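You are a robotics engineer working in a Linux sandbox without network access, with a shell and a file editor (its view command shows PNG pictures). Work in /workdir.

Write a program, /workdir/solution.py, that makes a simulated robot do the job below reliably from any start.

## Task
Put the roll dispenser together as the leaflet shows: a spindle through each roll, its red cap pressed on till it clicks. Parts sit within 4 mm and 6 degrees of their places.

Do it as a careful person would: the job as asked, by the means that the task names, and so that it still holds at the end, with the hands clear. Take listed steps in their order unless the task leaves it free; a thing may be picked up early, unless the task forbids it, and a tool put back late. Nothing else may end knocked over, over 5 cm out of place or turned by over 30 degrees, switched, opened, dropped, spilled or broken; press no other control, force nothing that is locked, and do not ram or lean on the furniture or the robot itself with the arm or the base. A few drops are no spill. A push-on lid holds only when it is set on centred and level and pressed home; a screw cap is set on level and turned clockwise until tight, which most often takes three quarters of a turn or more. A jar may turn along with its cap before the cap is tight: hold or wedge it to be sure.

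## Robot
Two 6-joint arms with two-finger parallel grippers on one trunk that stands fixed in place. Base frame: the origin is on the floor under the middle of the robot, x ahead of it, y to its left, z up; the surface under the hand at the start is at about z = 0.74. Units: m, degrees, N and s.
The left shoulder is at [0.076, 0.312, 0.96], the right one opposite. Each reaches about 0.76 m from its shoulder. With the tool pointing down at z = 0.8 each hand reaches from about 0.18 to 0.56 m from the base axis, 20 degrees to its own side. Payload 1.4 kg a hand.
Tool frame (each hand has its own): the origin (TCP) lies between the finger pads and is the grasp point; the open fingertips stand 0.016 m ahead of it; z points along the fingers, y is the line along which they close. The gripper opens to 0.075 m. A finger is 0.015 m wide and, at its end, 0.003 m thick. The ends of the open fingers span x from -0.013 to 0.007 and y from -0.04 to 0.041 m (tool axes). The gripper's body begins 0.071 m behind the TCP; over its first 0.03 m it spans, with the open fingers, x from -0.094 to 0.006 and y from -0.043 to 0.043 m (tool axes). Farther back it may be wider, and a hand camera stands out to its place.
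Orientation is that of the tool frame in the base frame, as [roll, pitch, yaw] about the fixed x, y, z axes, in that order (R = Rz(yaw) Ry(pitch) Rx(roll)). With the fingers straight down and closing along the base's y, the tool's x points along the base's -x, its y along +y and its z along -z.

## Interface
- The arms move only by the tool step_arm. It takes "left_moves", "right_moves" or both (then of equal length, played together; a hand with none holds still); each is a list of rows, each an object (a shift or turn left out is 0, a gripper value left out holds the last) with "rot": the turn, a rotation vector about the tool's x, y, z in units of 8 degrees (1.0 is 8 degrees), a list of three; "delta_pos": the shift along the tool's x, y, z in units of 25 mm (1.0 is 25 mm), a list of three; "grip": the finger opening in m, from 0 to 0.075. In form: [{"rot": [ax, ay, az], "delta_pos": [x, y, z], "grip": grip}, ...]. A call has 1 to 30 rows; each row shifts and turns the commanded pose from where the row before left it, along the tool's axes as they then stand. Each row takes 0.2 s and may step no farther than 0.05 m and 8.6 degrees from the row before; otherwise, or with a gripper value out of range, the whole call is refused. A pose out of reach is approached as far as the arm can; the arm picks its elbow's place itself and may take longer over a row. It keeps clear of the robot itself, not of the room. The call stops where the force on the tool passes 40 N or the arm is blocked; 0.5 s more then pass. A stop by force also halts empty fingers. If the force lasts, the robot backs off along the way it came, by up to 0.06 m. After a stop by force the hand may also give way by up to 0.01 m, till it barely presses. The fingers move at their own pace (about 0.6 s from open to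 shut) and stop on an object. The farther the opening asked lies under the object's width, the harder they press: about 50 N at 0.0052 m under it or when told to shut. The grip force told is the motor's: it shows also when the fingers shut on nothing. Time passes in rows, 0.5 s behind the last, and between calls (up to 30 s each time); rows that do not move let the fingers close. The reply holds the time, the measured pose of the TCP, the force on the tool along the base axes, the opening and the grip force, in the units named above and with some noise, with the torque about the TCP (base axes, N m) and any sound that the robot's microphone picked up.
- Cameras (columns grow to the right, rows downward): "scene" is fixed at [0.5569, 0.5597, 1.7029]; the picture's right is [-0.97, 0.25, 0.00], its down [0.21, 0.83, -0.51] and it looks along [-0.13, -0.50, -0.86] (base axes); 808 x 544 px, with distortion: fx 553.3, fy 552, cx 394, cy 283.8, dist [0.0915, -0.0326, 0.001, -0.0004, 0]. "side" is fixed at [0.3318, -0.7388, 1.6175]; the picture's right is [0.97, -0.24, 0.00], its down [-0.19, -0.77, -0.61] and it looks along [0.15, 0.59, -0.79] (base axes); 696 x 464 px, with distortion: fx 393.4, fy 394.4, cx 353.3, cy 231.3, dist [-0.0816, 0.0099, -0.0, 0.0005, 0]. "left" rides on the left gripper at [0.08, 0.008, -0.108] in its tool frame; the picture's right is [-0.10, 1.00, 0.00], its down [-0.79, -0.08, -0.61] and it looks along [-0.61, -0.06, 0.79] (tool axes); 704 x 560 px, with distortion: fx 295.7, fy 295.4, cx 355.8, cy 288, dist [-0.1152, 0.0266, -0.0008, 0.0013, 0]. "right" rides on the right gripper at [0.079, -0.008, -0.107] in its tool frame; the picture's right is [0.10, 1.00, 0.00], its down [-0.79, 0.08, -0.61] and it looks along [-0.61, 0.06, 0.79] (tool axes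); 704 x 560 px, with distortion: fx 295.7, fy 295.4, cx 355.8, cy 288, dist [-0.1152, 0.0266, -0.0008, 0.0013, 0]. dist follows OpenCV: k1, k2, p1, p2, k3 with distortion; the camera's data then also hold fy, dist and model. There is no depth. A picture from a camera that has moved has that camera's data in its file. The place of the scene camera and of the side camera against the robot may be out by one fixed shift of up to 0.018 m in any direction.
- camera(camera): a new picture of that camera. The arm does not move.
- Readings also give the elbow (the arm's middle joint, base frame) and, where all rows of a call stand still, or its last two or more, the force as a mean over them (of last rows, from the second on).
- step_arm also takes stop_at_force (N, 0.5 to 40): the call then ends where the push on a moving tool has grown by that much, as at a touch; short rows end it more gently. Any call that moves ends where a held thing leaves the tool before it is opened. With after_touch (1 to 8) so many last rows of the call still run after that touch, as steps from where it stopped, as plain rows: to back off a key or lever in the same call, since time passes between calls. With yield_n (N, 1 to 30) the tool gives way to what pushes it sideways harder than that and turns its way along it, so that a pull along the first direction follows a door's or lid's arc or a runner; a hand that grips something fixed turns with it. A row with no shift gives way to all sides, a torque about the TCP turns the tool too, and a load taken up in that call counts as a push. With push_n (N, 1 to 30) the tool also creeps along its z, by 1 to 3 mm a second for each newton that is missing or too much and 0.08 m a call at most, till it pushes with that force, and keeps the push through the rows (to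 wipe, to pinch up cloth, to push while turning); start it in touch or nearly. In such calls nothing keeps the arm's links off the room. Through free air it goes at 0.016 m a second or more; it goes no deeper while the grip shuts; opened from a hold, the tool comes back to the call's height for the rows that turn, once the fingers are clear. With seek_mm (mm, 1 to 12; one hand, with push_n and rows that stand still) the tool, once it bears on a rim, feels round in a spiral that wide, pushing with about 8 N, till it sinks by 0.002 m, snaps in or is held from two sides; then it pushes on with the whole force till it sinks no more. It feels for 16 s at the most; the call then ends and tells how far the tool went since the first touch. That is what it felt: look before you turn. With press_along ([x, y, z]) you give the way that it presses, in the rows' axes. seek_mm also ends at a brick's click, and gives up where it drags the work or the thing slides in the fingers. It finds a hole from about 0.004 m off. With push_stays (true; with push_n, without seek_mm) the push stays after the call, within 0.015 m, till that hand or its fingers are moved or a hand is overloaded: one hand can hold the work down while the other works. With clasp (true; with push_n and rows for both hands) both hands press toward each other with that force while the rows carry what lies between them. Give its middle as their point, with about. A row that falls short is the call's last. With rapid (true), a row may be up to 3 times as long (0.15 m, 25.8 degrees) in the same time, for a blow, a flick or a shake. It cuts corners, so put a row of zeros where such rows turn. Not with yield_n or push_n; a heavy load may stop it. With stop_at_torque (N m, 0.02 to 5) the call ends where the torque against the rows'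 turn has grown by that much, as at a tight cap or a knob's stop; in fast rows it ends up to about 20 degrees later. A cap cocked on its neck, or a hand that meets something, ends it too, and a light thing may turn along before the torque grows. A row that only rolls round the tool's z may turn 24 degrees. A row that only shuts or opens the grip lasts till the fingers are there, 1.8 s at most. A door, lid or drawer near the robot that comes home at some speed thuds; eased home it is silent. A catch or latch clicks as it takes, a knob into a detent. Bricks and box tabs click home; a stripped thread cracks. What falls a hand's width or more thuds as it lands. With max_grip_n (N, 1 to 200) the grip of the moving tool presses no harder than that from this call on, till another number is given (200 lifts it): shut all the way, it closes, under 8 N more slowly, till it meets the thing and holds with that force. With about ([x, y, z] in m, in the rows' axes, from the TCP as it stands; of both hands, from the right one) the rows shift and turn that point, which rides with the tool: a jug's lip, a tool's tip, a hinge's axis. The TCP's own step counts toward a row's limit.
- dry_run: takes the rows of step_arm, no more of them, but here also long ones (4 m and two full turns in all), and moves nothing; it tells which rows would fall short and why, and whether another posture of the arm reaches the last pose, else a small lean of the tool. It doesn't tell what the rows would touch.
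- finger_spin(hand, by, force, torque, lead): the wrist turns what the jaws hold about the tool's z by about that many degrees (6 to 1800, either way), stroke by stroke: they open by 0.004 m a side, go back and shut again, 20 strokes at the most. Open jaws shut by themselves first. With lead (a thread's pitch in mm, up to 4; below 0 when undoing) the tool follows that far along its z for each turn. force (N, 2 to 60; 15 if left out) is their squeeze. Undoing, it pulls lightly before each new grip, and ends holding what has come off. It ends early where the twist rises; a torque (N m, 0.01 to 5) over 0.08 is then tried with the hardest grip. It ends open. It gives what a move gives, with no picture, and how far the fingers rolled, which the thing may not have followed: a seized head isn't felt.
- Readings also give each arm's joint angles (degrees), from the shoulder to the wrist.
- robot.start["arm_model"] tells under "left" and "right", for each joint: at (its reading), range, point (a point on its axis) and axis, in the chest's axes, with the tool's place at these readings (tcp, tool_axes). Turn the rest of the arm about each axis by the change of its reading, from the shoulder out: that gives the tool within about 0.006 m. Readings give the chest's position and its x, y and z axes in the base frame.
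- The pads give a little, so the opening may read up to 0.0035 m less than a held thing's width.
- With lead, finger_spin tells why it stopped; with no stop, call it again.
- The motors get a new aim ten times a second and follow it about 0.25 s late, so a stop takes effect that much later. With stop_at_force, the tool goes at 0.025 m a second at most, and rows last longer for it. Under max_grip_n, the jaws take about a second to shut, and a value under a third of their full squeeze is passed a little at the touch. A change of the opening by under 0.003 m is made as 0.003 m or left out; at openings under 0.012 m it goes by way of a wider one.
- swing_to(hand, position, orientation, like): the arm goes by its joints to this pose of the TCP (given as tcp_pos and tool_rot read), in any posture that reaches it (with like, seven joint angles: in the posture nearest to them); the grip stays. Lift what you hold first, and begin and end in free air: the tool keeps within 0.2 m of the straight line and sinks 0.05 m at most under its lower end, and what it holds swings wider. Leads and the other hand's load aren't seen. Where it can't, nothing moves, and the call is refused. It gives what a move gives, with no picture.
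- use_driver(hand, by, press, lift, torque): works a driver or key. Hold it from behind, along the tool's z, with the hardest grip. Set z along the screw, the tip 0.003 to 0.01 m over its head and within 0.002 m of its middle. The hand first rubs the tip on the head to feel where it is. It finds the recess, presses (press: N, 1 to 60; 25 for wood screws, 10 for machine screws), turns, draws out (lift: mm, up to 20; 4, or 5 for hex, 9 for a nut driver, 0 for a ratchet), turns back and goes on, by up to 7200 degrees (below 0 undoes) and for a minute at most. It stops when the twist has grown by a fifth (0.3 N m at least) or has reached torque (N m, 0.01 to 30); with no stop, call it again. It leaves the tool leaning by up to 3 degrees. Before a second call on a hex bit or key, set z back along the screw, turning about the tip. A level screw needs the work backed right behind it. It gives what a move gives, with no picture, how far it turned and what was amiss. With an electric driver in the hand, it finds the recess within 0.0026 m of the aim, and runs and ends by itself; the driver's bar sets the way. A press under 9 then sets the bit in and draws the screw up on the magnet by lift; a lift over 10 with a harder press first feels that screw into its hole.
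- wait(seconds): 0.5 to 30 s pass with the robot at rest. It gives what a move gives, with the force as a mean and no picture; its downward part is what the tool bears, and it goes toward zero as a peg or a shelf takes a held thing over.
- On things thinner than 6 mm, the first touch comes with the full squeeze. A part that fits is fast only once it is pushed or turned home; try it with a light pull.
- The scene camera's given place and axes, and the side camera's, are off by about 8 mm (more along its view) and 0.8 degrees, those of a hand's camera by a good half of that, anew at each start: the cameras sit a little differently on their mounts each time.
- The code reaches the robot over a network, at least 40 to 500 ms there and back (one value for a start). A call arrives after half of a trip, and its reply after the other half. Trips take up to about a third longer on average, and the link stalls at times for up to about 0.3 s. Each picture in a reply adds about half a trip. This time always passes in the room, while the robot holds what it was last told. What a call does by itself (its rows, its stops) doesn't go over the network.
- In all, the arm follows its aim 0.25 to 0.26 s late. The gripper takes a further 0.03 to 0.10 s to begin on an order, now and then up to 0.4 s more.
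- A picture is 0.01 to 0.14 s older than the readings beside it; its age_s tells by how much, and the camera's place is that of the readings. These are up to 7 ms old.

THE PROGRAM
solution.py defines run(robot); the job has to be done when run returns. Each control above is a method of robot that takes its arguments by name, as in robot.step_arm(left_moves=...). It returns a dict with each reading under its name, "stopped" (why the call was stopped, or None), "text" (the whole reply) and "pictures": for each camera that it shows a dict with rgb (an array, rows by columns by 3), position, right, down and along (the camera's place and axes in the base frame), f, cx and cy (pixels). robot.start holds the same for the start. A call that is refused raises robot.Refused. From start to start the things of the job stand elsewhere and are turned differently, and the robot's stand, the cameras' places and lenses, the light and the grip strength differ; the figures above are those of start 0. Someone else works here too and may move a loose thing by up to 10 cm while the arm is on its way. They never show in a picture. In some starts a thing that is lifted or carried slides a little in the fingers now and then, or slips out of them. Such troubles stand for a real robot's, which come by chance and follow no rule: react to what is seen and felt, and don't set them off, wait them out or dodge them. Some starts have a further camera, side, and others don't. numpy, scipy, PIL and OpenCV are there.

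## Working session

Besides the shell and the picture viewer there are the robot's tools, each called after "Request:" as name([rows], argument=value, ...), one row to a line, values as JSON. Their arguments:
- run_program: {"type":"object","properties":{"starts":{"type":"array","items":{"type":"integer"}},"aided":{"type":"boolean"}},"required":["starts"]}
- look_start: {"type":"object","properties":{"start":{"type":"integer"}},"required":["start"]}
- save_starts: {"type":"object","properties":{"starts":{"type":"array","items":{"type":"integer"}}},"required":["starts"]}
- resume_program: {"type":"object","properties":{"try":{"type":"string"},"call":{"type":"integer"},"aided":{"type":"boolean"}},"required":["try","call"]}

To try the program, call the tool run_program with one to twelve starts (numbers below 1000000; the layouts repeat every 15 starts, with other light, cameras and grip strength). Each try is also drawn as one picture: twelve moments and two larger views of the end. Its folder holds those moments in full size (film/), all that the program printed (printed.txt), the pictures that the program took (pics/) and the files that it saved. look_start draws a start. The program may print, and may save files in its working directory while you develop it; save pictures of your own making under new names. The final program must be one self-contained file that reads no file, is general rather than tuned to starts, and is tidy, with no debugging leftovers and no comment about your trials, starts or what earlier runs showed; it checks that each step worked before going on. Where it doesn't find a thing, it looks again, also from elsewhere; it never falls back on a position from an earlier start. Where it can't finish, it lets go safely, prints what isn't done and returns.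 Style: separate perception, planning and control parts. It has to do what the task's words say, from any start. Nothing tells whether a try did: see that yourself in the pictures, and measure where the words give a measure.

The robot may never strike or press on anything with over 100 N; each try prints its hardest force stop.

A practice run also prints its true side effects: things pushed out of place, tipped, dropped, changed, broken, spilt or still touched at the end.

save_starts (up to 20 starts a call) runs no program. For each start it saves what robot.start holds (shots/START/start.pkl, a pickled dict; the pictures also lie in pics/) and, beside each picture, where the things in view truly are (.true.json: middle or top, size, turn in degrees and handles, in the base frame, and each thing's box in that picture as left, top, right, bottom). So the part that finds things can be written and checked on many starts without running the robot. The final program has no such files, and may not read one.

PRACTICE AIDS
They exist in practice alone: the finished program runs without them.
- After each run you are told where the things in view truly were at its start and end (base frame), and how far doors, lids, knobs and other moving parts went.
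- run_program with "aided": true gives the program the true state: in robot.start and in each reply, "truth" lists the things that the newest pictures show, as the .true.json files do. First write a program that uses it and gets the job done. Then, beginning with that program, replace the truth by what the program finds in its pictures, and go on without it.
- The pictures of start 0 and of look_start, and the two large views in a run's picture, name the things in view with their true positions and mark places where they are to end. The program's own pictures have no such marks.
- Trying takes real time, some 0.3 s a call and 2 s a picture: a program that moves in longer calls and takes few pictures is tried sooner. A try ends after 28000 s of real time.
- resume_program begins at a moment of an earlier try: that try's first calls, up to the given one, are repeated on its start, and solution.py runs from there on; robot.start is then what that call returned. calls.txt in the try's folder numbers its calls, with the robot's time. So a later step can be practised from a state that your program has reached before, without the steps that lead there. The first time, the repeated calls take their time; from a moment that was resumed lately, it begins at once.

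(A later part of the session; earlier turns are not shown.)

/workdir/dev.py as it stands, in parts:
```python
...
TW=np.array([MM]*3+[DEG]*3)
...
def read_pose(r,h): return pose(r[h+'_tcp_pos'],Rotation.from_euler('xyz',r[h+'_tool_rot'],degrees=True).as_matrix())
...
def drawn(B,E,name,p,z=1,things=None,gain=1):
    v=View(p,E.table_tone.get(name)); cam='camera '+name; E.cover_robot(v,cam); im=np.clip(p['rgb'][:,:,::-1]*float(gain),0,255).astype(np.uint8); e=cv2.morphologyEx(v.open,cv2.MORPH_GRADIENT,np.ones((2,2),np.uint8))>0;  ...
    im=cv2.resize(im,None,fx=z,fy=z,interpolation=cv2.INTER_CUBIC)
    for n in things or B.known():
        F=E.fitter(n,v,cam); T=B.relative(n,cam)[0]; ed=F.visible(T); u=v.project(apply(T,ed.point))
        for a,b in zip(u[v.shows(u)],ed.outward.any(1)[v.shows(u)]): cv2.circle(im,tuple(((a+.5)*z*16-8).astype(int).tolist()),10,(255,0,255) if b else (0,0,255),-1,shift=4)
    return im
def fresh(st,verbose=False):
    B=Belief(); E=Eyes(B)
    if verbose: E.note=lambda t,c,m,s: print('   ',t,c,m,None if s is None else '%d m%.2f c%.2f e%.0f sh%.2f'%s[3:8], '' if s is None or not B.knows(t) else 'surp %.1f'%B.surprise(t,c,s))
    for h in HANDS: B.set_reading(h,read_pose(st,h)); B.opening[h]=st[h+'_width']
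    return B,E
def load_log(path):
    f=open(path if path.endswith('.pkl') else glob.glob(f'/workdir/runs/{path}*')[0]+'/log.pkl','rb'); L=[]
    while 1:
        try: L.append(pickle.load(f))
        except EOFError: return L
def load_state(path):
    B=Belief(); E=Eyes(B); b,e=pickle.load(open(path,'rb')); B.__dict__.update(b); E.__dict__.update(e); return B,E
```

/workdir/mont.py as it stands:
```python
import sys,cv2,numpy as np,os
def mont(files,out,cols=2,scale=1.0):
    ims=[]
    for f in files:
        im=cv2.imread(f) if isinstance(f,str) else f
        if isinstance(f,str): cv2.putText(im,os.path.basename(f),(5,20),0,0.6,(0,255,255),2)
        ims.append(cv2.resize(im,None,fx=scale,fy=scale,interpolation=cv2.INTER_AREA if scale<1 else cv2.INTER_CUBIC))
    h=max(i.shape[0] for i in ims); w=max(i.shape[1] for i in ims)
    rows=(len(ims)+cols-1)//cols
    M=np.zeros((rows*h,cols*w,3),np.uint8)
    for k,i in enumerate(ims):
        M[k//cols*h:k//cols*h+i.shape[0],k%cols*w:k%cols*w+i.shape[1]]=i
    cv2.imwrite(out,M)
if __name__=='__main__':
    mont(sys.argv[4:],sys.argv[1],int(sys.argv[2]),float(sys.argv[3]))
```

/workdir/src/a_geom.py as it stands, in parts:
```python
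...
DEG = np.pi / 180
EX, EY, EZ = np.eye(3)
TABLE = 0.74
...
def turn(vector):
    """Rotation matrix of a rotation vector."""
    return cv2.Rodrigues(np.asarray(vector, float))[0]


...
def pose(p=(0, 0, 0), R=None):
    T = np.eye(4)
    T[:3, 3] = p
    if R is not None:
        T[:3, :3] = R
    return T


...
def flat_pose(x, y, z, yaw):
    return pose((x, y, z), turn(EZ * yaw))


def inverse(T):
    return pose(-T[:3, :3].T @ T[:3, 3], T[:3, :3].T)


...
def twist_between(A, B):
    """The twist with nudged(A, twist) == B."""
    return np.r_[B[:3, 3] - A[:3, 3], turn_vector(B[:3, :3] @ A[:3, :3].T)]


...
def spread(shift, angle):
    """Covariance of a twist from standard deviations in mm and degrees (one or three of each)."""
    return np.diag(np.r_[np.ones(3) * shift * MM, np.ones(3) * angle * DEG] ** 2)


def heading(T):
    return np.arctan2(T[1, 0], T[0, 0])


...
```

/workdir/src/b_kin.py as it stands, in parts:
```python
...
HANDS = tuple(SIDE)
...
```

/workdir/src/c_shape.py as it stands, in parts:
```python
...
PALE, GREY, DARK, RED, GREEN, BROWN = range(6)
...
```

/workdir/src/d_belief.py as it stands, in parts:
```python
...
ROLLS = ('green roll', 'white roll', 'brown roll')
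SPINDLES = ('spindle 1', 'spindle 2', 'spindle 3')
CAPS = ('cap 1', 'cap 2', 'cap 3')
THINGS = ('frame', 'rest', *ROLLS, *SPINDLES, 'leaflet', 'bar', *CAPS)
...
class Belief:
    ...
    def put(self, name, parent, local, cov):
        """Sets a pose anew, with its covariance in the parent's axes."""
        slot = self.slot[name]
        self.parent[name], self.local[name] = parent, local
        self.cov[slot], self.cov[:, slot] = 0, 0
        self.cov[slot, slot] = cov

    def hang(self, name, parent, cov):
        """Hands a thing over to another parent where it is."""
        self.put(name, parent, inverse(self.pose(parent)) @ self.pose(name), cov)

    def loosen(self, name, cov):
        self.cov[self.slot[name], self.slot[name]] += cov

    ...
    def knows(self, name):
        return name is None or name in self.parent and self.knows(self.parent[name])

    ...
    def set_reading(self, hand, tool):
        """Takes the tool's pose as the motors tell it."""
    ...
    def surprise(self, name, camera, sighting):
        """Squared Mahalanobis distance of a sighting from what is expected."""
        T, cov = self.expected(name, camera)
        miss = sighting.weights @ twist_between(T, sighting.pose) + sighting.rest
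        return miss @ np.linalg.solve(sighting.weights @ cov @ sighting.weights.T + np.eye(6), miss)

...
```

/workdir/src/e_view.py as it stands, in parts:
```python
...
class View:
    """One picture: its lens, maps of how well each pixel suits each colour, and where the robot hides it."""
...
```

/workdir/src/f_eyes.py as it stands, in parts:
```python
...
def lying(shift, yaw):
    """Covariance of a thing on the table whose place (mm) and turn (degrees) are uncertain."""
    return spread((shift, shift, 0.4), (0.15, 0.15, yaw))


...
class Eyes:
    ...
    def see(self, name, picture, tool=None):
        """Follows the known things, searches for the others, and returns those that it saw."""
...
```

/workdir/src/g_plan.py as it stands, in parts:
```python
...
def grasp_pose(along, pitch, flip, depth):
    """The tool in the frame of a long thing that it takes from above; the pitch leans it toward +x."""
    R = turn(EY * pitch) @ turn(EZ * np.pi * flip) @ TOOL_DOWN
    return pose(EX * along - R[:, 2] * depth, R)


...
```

```bash
cd /workdir; cat runs/006*/printed.txt | cut -c1-220
```

```text
  look right 2 bar:2,-3,0/0 brown:10,-3,0/-1 frame:7,-2,0/0 rest:4,-4,1/0 s2:3,-3,0/0 s3:6,-3,-1/-1 white:14,-5,0/-1 
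  look scene 3 bar:2,-3,0/0 brown:10,-3,0/-1 c1:12,-4,0/-173 c2:12,-2,0/-178 c3:12,0,0/-179 frame:7,-2,0/0 green:10,-1,0/0 rest:4,-4,0/0 s1:7,-1,-11/-1 s2:3,-3,0/0 white:12,-6,0/-1 
green roll left cost 2.8 [-1.9  0.   5.7] [ 0.3  0.  -1. ] [np.int64(24), np.int64(6)] plan 0.2s
  look left 5 green:10,-1,0/0 
down left t77.8 F [-1.0, -0.6, 1.2] M [-0.02, 0.02, 0.02] w58.1 0.1 [ 1.7  2.6 -0.3  0.2 -0.1  0.4]  ("left joints allow a turn about the tool's z of", [190.0, -40.0])
shut left t80.7 F [0.2, 0.1, -0.7] M [-0.03, 0.04, -0.01] w43.7 18.2 [ 0.2  1.1 -1.2  0.2  0.   0.1]  ("left joints allow a turn about the tool's z of", [190.0, -40.0])
lift left t82.5 F [-0.3, 0.7, -3.0] M [0.0, 0.0, -0.02] w43.7 18.0   ("left joints allow a turn about the tool's z of", [200.0, -40.0])
   lead [-0.  -0.4  0.1 -0.2  0.   0.3]
  look left 10 green:11,0,0/0 
   in hand [-0.9 -0.1  0.7 -0.1 -0.1 -0.1]
    true baking paper refill [0.553, 0.294, 0.762] -73.0 0 [0.74, 0.784]
    true cling film refill [0.713, 0.355, 0.762] 105.0 0 [0.74, 0.784]
    true food bag refill [0.413, 0.282, 0.828] -111.0 0 [0.805, 0.85]
  look left 12 green:7,-6,-1/0 frame:7,-2,0/0 
over left t92.0 F [-3.2, 2.1, -1.7] M [0.01, 0.0, 0.03] w43.7 18.5 [ 0.5 -0.2  0.1 -0.1 -0.  -0.2]  ("left joints allow a turn about the tool's z of", [50.0, -180.0])
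near left t93.7 F [0.2, 0.3, -1.1] M [0.03, 0.0, 0.04] w43.7 18.6 [ 0.7 -1.4  2.5 -0.1  0.  -0.3]  ("left joints allow a turn about the tool's z of", [50.0, -180.0])
in left t95.0 F [-2.4, 2.8, 3.4] M [0.02, 0.05, -0.01] w43.7 18.2 [-1.3 -1.6  0.6 -0.2 -0.2 -0.1]  ("left joints allow a turn about the tool's z of", [50.0, -180.0])
open left t96.5 F [-0.6, 0.8, 1.4] M [0.01, 0.02, 0.02] w53.7 0.1 [-0.2 -1.8  0.6 -0.2 -0.5  0. ]  ("left joints allow a turn about the tool's z of", [50.0, -180.0])
  look left 19 green:8,-6,-2/-1 frame:7,-2,0/0 
    true dispenser frame [0.414, 0.04, 0.769] -89.0 0 [0.74, 0.798]
    true baking paper refill [0.553, 0.294, 0.762] -73.0 0 [0.74, 0.784]
    true cling film refill [0.713, 0.355, 0.762] 105.0 0 [0.74, 0.784]
    true food bag refill [0.49, 0.043, 0.776] 91.0 2 [0.754, 0.799]
   in frame [ 1.4  0.9 -1.1 -0.  -0.  -0.1]
SAVED roll0 after call 19 t 98.5
white roll left cost 9.3 [14.1  0.   5.9] [ 0.2  0.  -1. ] [np.int64(6), np.int64(6)] plan 0.2s
  look left 21 white:11,-5,0/-1 
down left t108.2 F [-6.2, -0.8, 1.5] M [0.0, 0.0, 0.01] w57.8 0.1 [ 0.3  0.5  4.2  0.  -0.6  0.9]  ("left joints allow a turn about the tool's z of", [30.0, -20.0])
shut left t111.2 F [-3.7, -0.9, 0.1] M [0.05, -0.03, 0.03] w43.7 18.1 [-0.1 -0.3 -1.3 -0.   0.   0.1]  ("left joints allow a turn about the tool's z of", [20.0, -20.0])
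lift left t112.9 F [6.3, 0.9, -3.8] M [0.02, 0.0, -0.04] w43.7 17.3   ("left joints allow a turn about the tool's z of", [40.0, -20.0])
   lead [-0.2 -0.6  0.5 -1.4  0.4  0.4]
  look left 26 white:11,-6,4/-1 
   in hand [-1.3 -0.1 -0.6  0.1  0.5  0.2]
    true baking paper refill [0.553, 0.294, 0.762] -73.0 0 [0.74, 0.784]
    true cling film refill [0.694, 0.349, 0.818] 104.0 11 [0.792, 0.844]
    true food bag refill [0.49, 0.043, 0.776] 91.0 2 [0.754, 0.799]
  look left 28 white:7,-4,2/-1 frame:6,-2,0/0 
over left t123.3 F [-3.1, 2.0, -1.8] M [-0.01, -0.03, 0.07] w43.7 18.5 [ 0.3  0.2 -0.  -0.  -0.  -0. ]  ("left joints allow a turn about the tool's z of", [60.0, -180.0])
near left t125.0 F [0.3, -0.1, -0.5] M [-0.03, 0.0, 0.01] w43.7 17.6 [-1.1  0.2 -0.3  0.2  0.1 -0.1]  ("left joints allow a turn about the tool's z of", [60.0, -180.0])
in left t126.0 F [-2.0, 1.5, 4.5] M [0.06, -0.03, 0.04] w43.7 17.7 [-0.7  0.4  0.5  0.2  0.2 -0.1]  ("left joints allow a turn about the tool's z of", [60.0, -180.0])
open left t126.9 F [-2.0, 2.2, 0.2] M [0.01, 0.0, 0.02] w53.7 0.1 [-0.9  0.8 -1.6  0.3  0.4 -0.3]  ("left joints allow a turn about the tool's z of", [60.0, -180.0])
  look left 35 white:6,-4,-1/0 frame:6,-2,0/0 
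    true dispenser frame [0.414, 0.04, 0.769] -89.0 0 [0.74, 0.798]
    true baking paper refill [0.553, 0.294, 0.762] -73.0 0 [0.74, 0.784]
    true cling film refill [0.43, 0.042, 0.776] -89.0 45 [0.745, 0.807]
    true food bag refill [0.49, 0.043, 0.776] 91.0 2 [0.754, 0.799]
   in frame [-0.2 -0.3 -0.4  0.   0.5  0.3]
SAVED roll1 after call 35 t 128.8
brown roll left cost 2.9 [0.9 0.  5.9] [-0.2  0.  -1. ] [np.int64(24), np.int64(6)] plan 0.3s
  look left 37 brown:9,-3,0/-1 
down left t138.5 F [-1.3, 0.5, 0.2] M [-0.02, 0.0, 0.0] w57.8 0.1 [ 1.8 -0.7  3.7 -0.   0.2  0.2]  ("left joints allow a turn about the tool's z of", [220.0, -20.0])
shut left t142.5 F [0.3, -0.4, -1.2] M [0.0, -0.03, -0.03] w43.7 17.3 [-0.1  0.3 -0.3  0.1 -0.   0.1]  ("left joints allow a turn about the tool's z of", [220.0, -20.0])
lift left t144.4 F [0.2, -0.4, -3.0] M [-0.02, -0.01, 0.01] w43.7 18.2   ("left joints allow a turn about the tool's z of", [60.0, -20.0])
   lead [-0.1 -0.6  0.5 -0.5 -0.1 -0. ]
  look left 43 brown:8,0,-1/-1 
   in hand [-3.  -0.3  0.5 -0.   1.2  0.1]
    true baking paper refill [0.551, 0.297, 0.827] -73.0 0 [0.804, 0.849]
    true cling film refill [0.43, 0.042, 0.776] -89.0 45 [0.745, 0.807]
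    true food bag refill [0.49, 0.043, 0.776] 91.0 2 [0.754, 0.799]
Traceback (most recent call last):
  File "solution.py", line 1387, in run
    h = do_roll(L, k); L.save('roll%d' % k)
  File "solution.py", line 1372, in do_roll
    P = place()
  File "solution.py", line 1371, in place
    return end.places[ch.picks[0]] @ g
                      ^^^^^^^^
AttributeError: 'NoneType' object has no attribute 'picks'
```

```bash
cd /workdir; cat > t8.py <<'EOF'
exec(open('dev.py').read())
L=load_log('005'); B,E=load_state('runs/005_start7/survey.pkl')
ims=[]
for k in (8,14,30):
    p=L[k][2]['pictures']['right']; v=View(p,E.table_tone['right'])
    ims+=[p['rgb'][:,:,::-1].copy(),(np.dstack([v.colours[GREY],v.colours[BROWN],v.colours[PALE]])*255).astype(np.uint8)]
mont(ims,'v/a.png',2,1)
EOF
python3 t8.py
```

```text
(no output)
```

View /workdir/v/a.png

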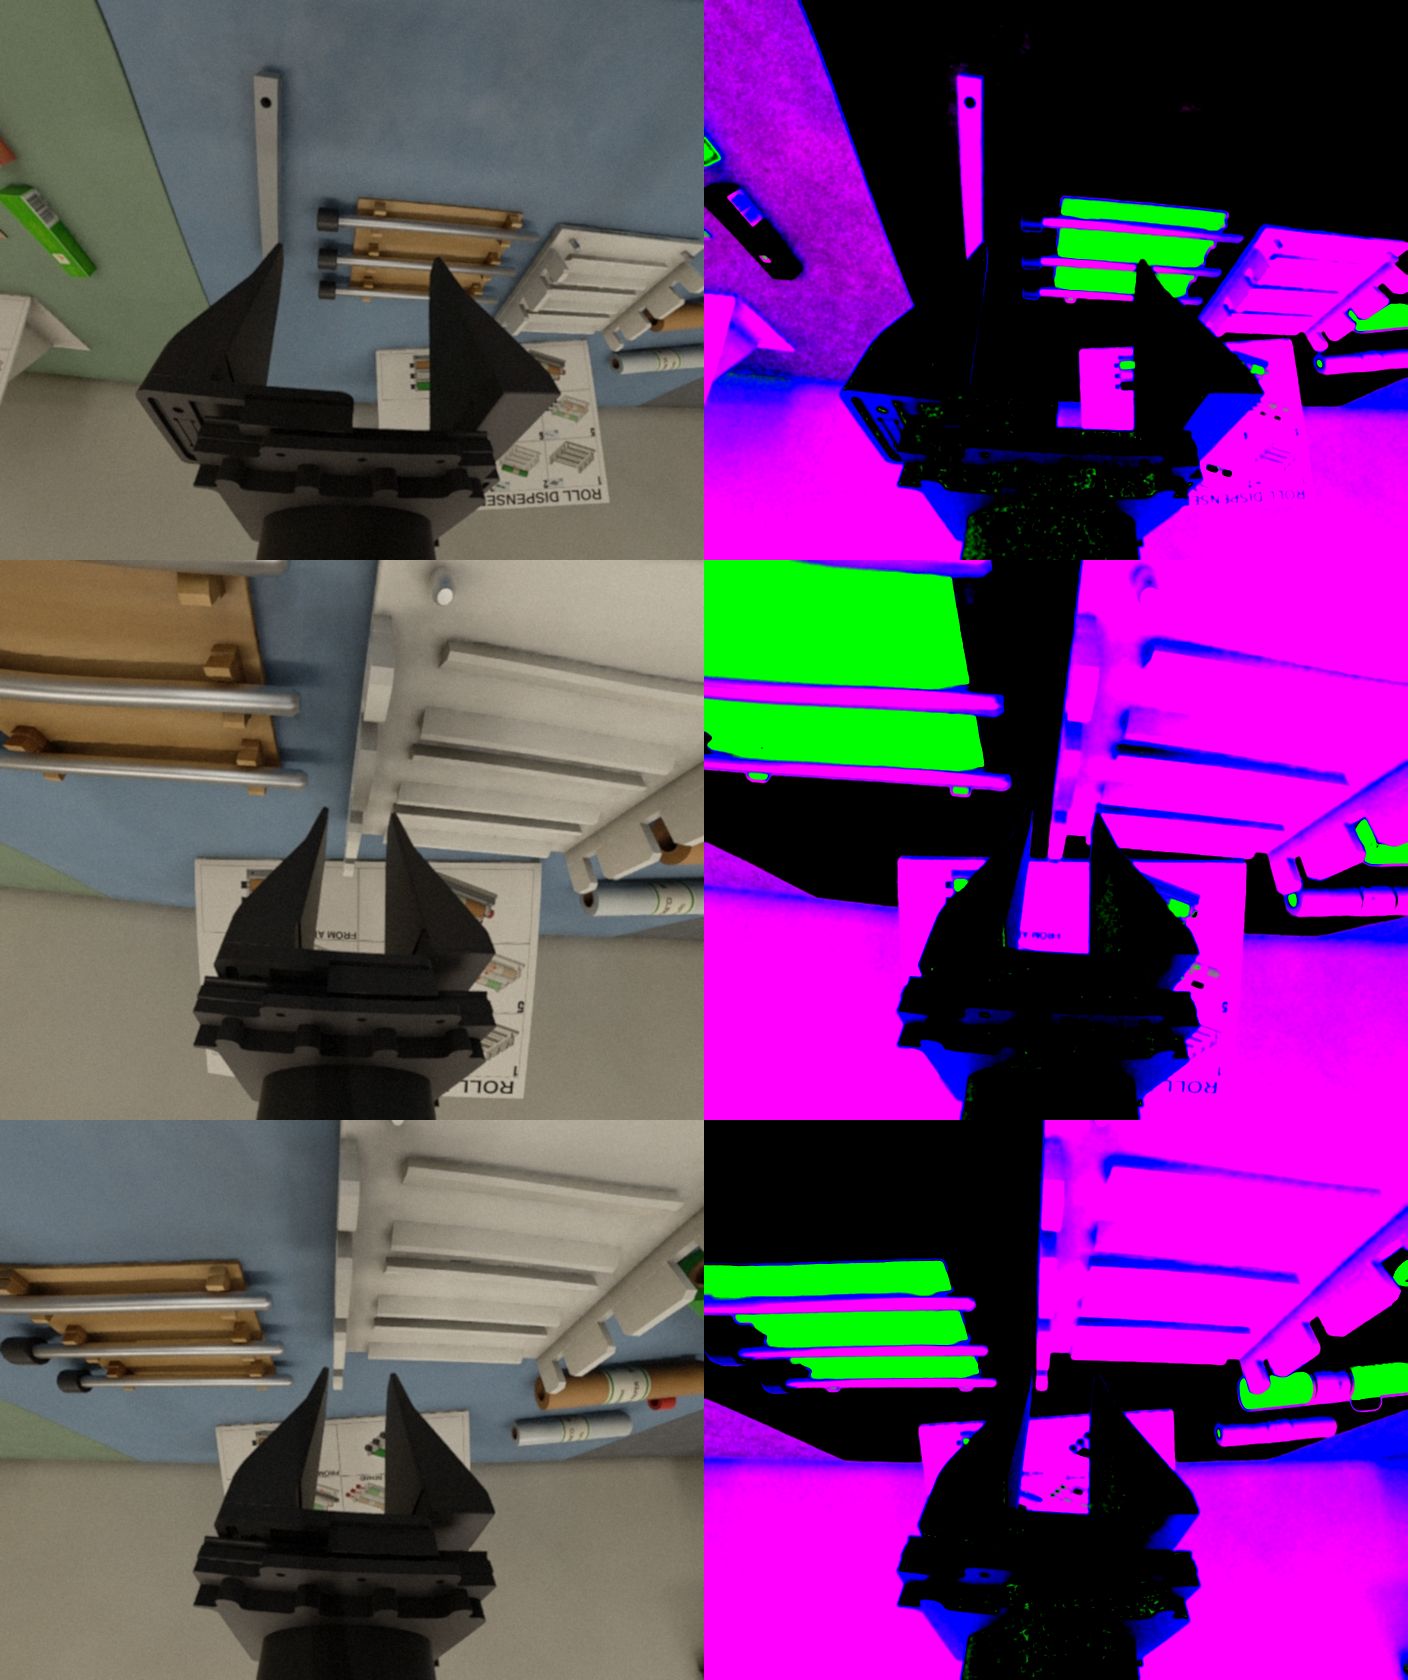

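```bash
cd /workdir; cat > t8.py <<'EOF'
exec(open('dev.py').read())
L=load_log('005'); B,E=load_state('runs/005_start7/atframe.pkl'); who=['spindle 1','spindle 3','frame']
E.note=lambda t,c,m,s: (t in who) and print('   ',t,c,m,None if s is None else '%d m%.2f c%.2f e%.0f sh%.2f'%s[3:8], '' if s is None or not B.knows(t) else 'surp %.1f'%B.surprise(t,c,s))
ims=[]
for k,(name,kw,r) in enumerate(L):
    if k<19: continue
    if name=='camera':
        c=kw['camera']; ims.append(drawn(B,E,c,r['pictures'][c])); E.see(c,r['pictures'][c]); print(k,c,[n for n in THINGS if not B.knows(n)],B.local['joints right']/DEG)
    else:
        for h in HANDS: B.set_reading(h,read_pose(r,h)); B.opening[h]=r[h+'_width']
    if k==19: B.hang('frame','right',spread(1.5,2))
    if k==28: F = B.pose('frame'); B.put('frame', None, flat_pose(*F[:2, 3], TABLE, heading(F)), lying(4, 3))
mont(ims[1:],'v/a.png',2,1.2)
EOF
python3 t8.py
```

```text
    frame camera scene False 387 m0.79 c0.82 e233 sh0.33 surp 2.7
    spindle 1 camera scene False 264 m0.76 c0.94 e158 sh1.00 surp 2.0
    spindle 3 camera scene False 262 m0.70 c0.94 e134 sh1.00 surp 2.4
21 scene ['cap 3'] [-0.53  0.7   0.2   1.   -1.34  2.55]
    frame camera right False 642 m0.77 c0.93 e339 sh0.65 surp 15.3
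    spindle 1 camera right False 219 m0.78 c0.57 e139 sh0.83 surp 13.0
    spindle 3 camera right False 148 m0.66 c0.96 e59 sh0.54 surp 30.4
    spindle 3 camera right True 142 m0.66 c0.98 e58 sh0.54 surp 29.6
23 right ['cap 3'] [-0.46  0.72  0.14  1.12 -1.42  2.45]
    frame camera side False 1172 m0.79 c0.92 e716 sh0.93 surp 3.2
    spindle 1 camera side False 209 m0.82 c0.97 e149 sh0.74 surp 3.3
    spindle 3 camera side False 68 m0.85 c1.00 e51 sh0.24 surp 4.0
24 side [] [-0.47  0.77  0.14  1.08 -1.44  2.45]
    frame camera right False 644 m0.79 c0.94 e368 sh0.65 surp 3.0
    spindle 1 camera right False 253 m0.83 c0.57 e178 sh0.95 surp 1.7
    spindle 3 camera right False 259 m0.67 c0.59 e117 sh0.95 surp 12.0
26 right [] [-0.47  0.87  0.23  1.29 -1.28  2.52]
    frame camera right False 702 m0.91 c0.94 e508 sh0.74 surp 15.2
    spindle 1 camera right False 256 m0.82 c0.58 e162 sh0.95 surp 1.4
    spindle 3 camera right False 253 m0.71 c0.59 e126 sh0.93 surp 8.6
30 right [] [-0.33  0.92  0.06  1.3  -1.35  2.46]
```

View /workdir/v/a.png

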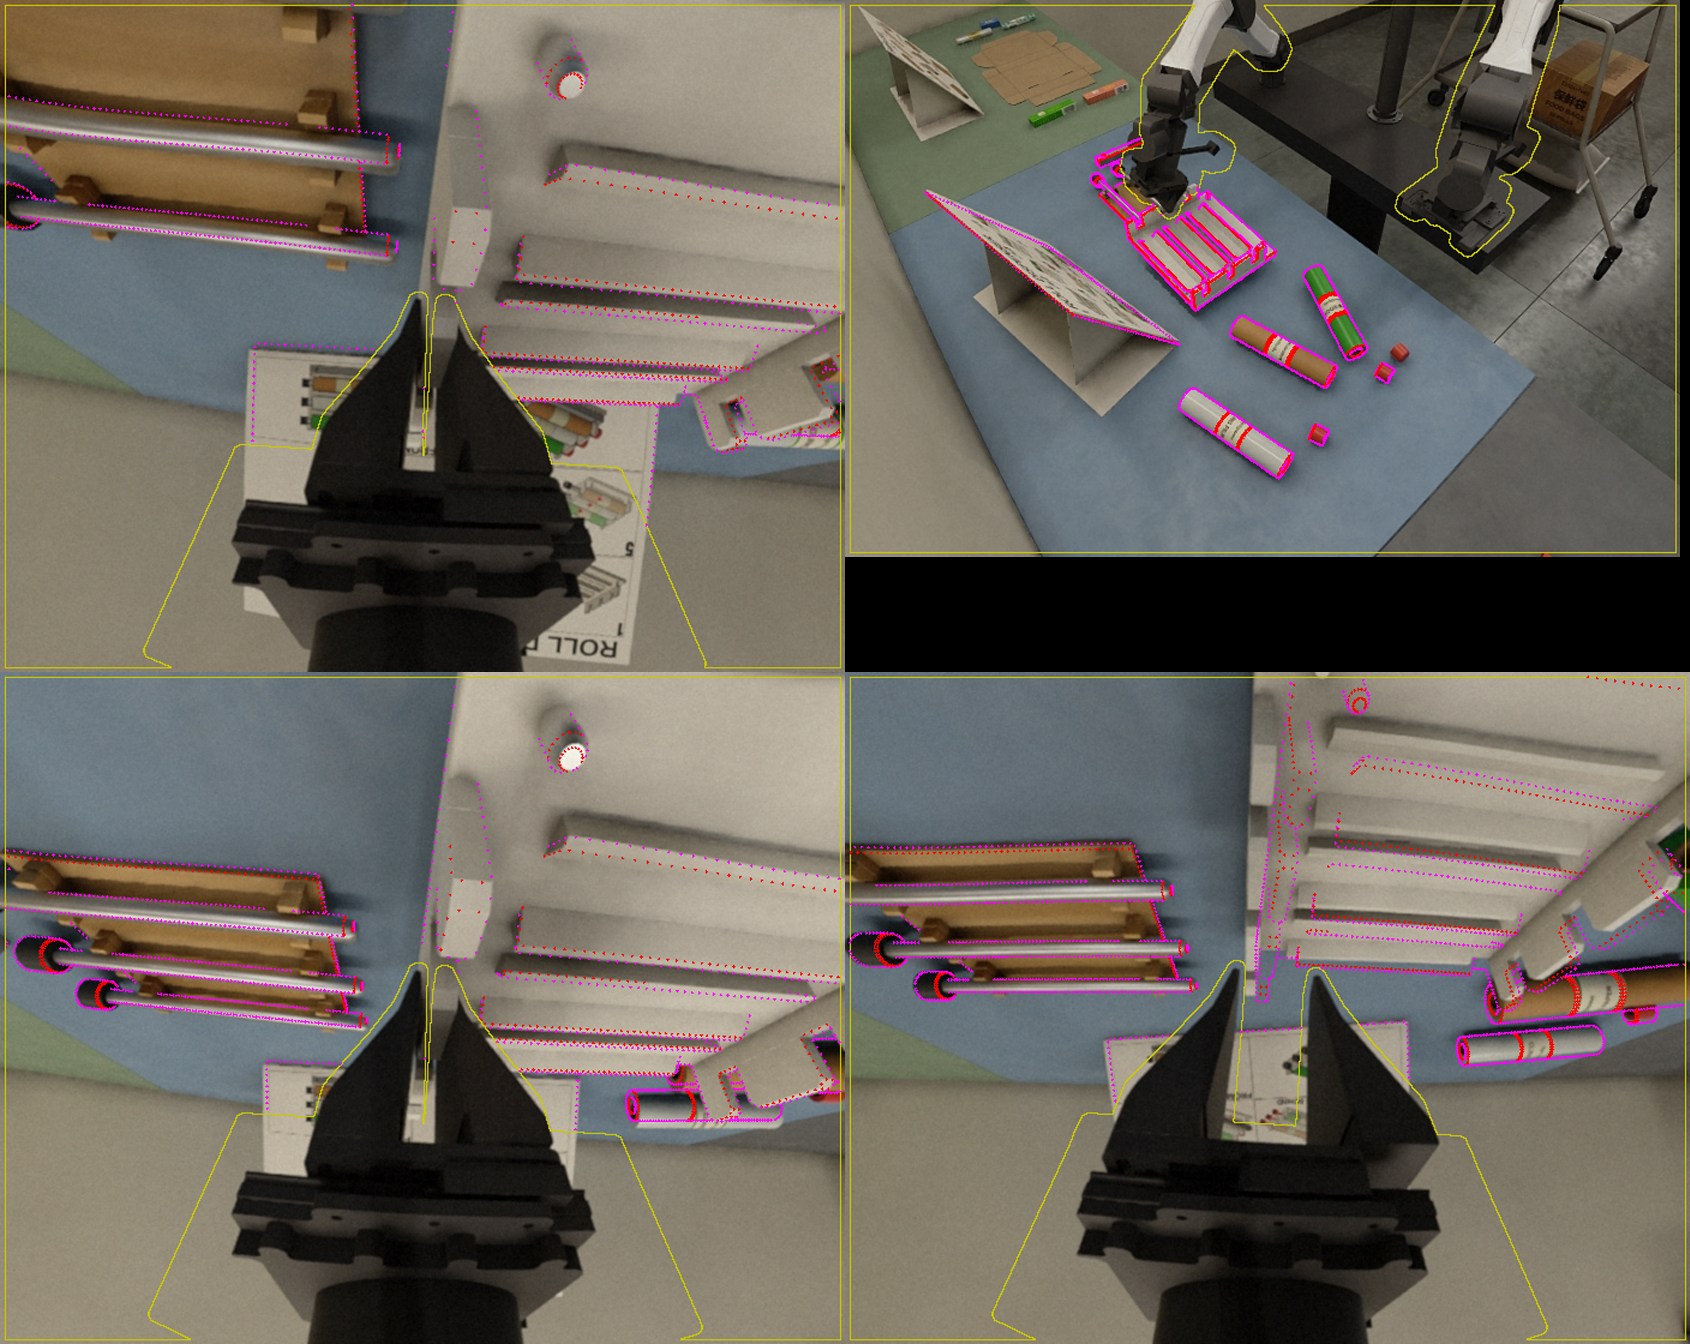

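```bash
cd /workdir; cat > t8.py <<'EOF'
exec(open('dev.py').read())
L=load_log('005')
for k,kr in ((23,22),(26,25)):
    B,E=load_state('runs/005_start7/atframe.pkl'); r=L[kr][2]
    for h in HANDS: B.set_reading(h,read_pose(r,h)); B.opening[h]=r[h+'_width']
    G = pose((.109, -0.003, .040), turn(EZ*np.pi/2)) @ grasp_pose(0, -25*DEG, 0, 0)
    B.put('frame','right',inverse(G),spread(2,2))
    q0=B.local['joints right'].copy(); T0=B.pose('right')
    B.loosen('joints right',np.diag(np.array([.1,.5,.5,1,1,1])*DEG)**2)
    print(E.see('right',L[k][2]['pictures']['right']))
    print((B.local['joints right']-q0)/DEG, np.sqrt(np.diag(B.cov)[B.slot['joints right']])/DEG, twist_between(T0,B.pose('right'))/TW)
EOF
python3 t8.py
```

```text
{'spindle 3', 'leaflet', 'frame'}
[0.03 0.43 0.18 0.1  0.19 0.44] [0.51 0.52 0.74 0.86 0.48 0.43] [-2.5  -0.75 -5.88 -0.44  0.84  0.59]
{'spindle 3', 'leaflet', 'rest', 'cap 1', 'white roll', 'frame', 'brown roll', 'spindle 1', 'spindle 2'}
[-0.05  0.41 -0.27  0.68 -0.23  0.29] [0.51 0.41 0.54 0.65 0.26 0.4 ] [-0.22 -2.19 -3.29 -0.84  0.58  0.23]
```

```bash
cd /workdir; cat runs/006_start7/calls.txt | tr '\n' ';' | cut -c1-1500; ls runs/006_start7; python3 - <<'EOF'
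exec(open('/workdir/dev.py').read())
L=load_log('006')
mont([L[k][2]['pictures'][c]['rgb'][:,:,::-1].copy() for k,c in ((5,'left'),(12,'left'),(28,'left'),(35,'left'))],'/workdir/v/a.png',2,1.2)
EOF
```

```text
1 15.4 s step_arm;2 15.7 s camera;3 19.4 s step_arm;4 21.4 s step_arm;5 21.6 s camera;6 25.2 s step_arm;7 26.6 s step_arm;8 26.8 s camera;9 29.8 s step_arm;10 30.0 s camera;11 32.5 s step_arm;12 32.8 s camera;13 35.2 s step_arm;14 35.5 s camera;15 38.6 s step_arm;16 39.5 s step_arm;17 40.5 s step_arm;18 41.4 s step_arm;19 42.5 s step_arm;20 44.1 s step_arm;21 44.4 s camera;22 47.6 s step_arm;23 47.9 s camera;24 51.4 s camera;25 57.1 s step_arm;26 57.3 s camera;27 63.1 s step_arm;28 64.2 s step_arm;29 66.0 s step_arm;30 66.2 s camera;31 69.6 s step_arm;32 69.8 s camera;33 71.1 s camera;34 75.2 s step_arm;35 75.4 s camera;36 77.8 s step_arm;37 78.8 s step_arm;38 80.7 s step_arm;39 82.5 s step_arm;40 82.7 s camera;41 89.0 s step_arm;42 89.3 s camera;43 91.1 s step_arm;44 92.0 s step_arm;45 93.7 s step_arm;46 95.0 s step_arm;47 96.5 s step_arm;48 98.5 s step_arm;49 98.7 s camera;50 105.8 s step_arm;51 106.1 s camera;52 108.2 s step_arm;53 109.2 s step_arm;54 111.2 s step_arm;55 112.9 s step_arm;56 113.2 s camera;57 120.1 s step_arm;58 120.4 s camera;59 122.3 s step_arm;60 123.3 s step_arm;61 125.0 s step_arm;62 126.0 s step_arm;63 126.9 s step_arm;64 128.8 s step_arm;65 129.0 s camera;66 136.1 s step_arm;67 136.3 s camera;68 138.5 s step_arm;69 139.6 s step_arm;70 140.6 s step_arm;71 142.5 s step_arm;72 144.4 s step_arm;73 144.6 s camera;
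calls.txt
film
film.png
log.pkl
pics
printed.txt
roll0.pkl
roll1.pkl
solution.py
```

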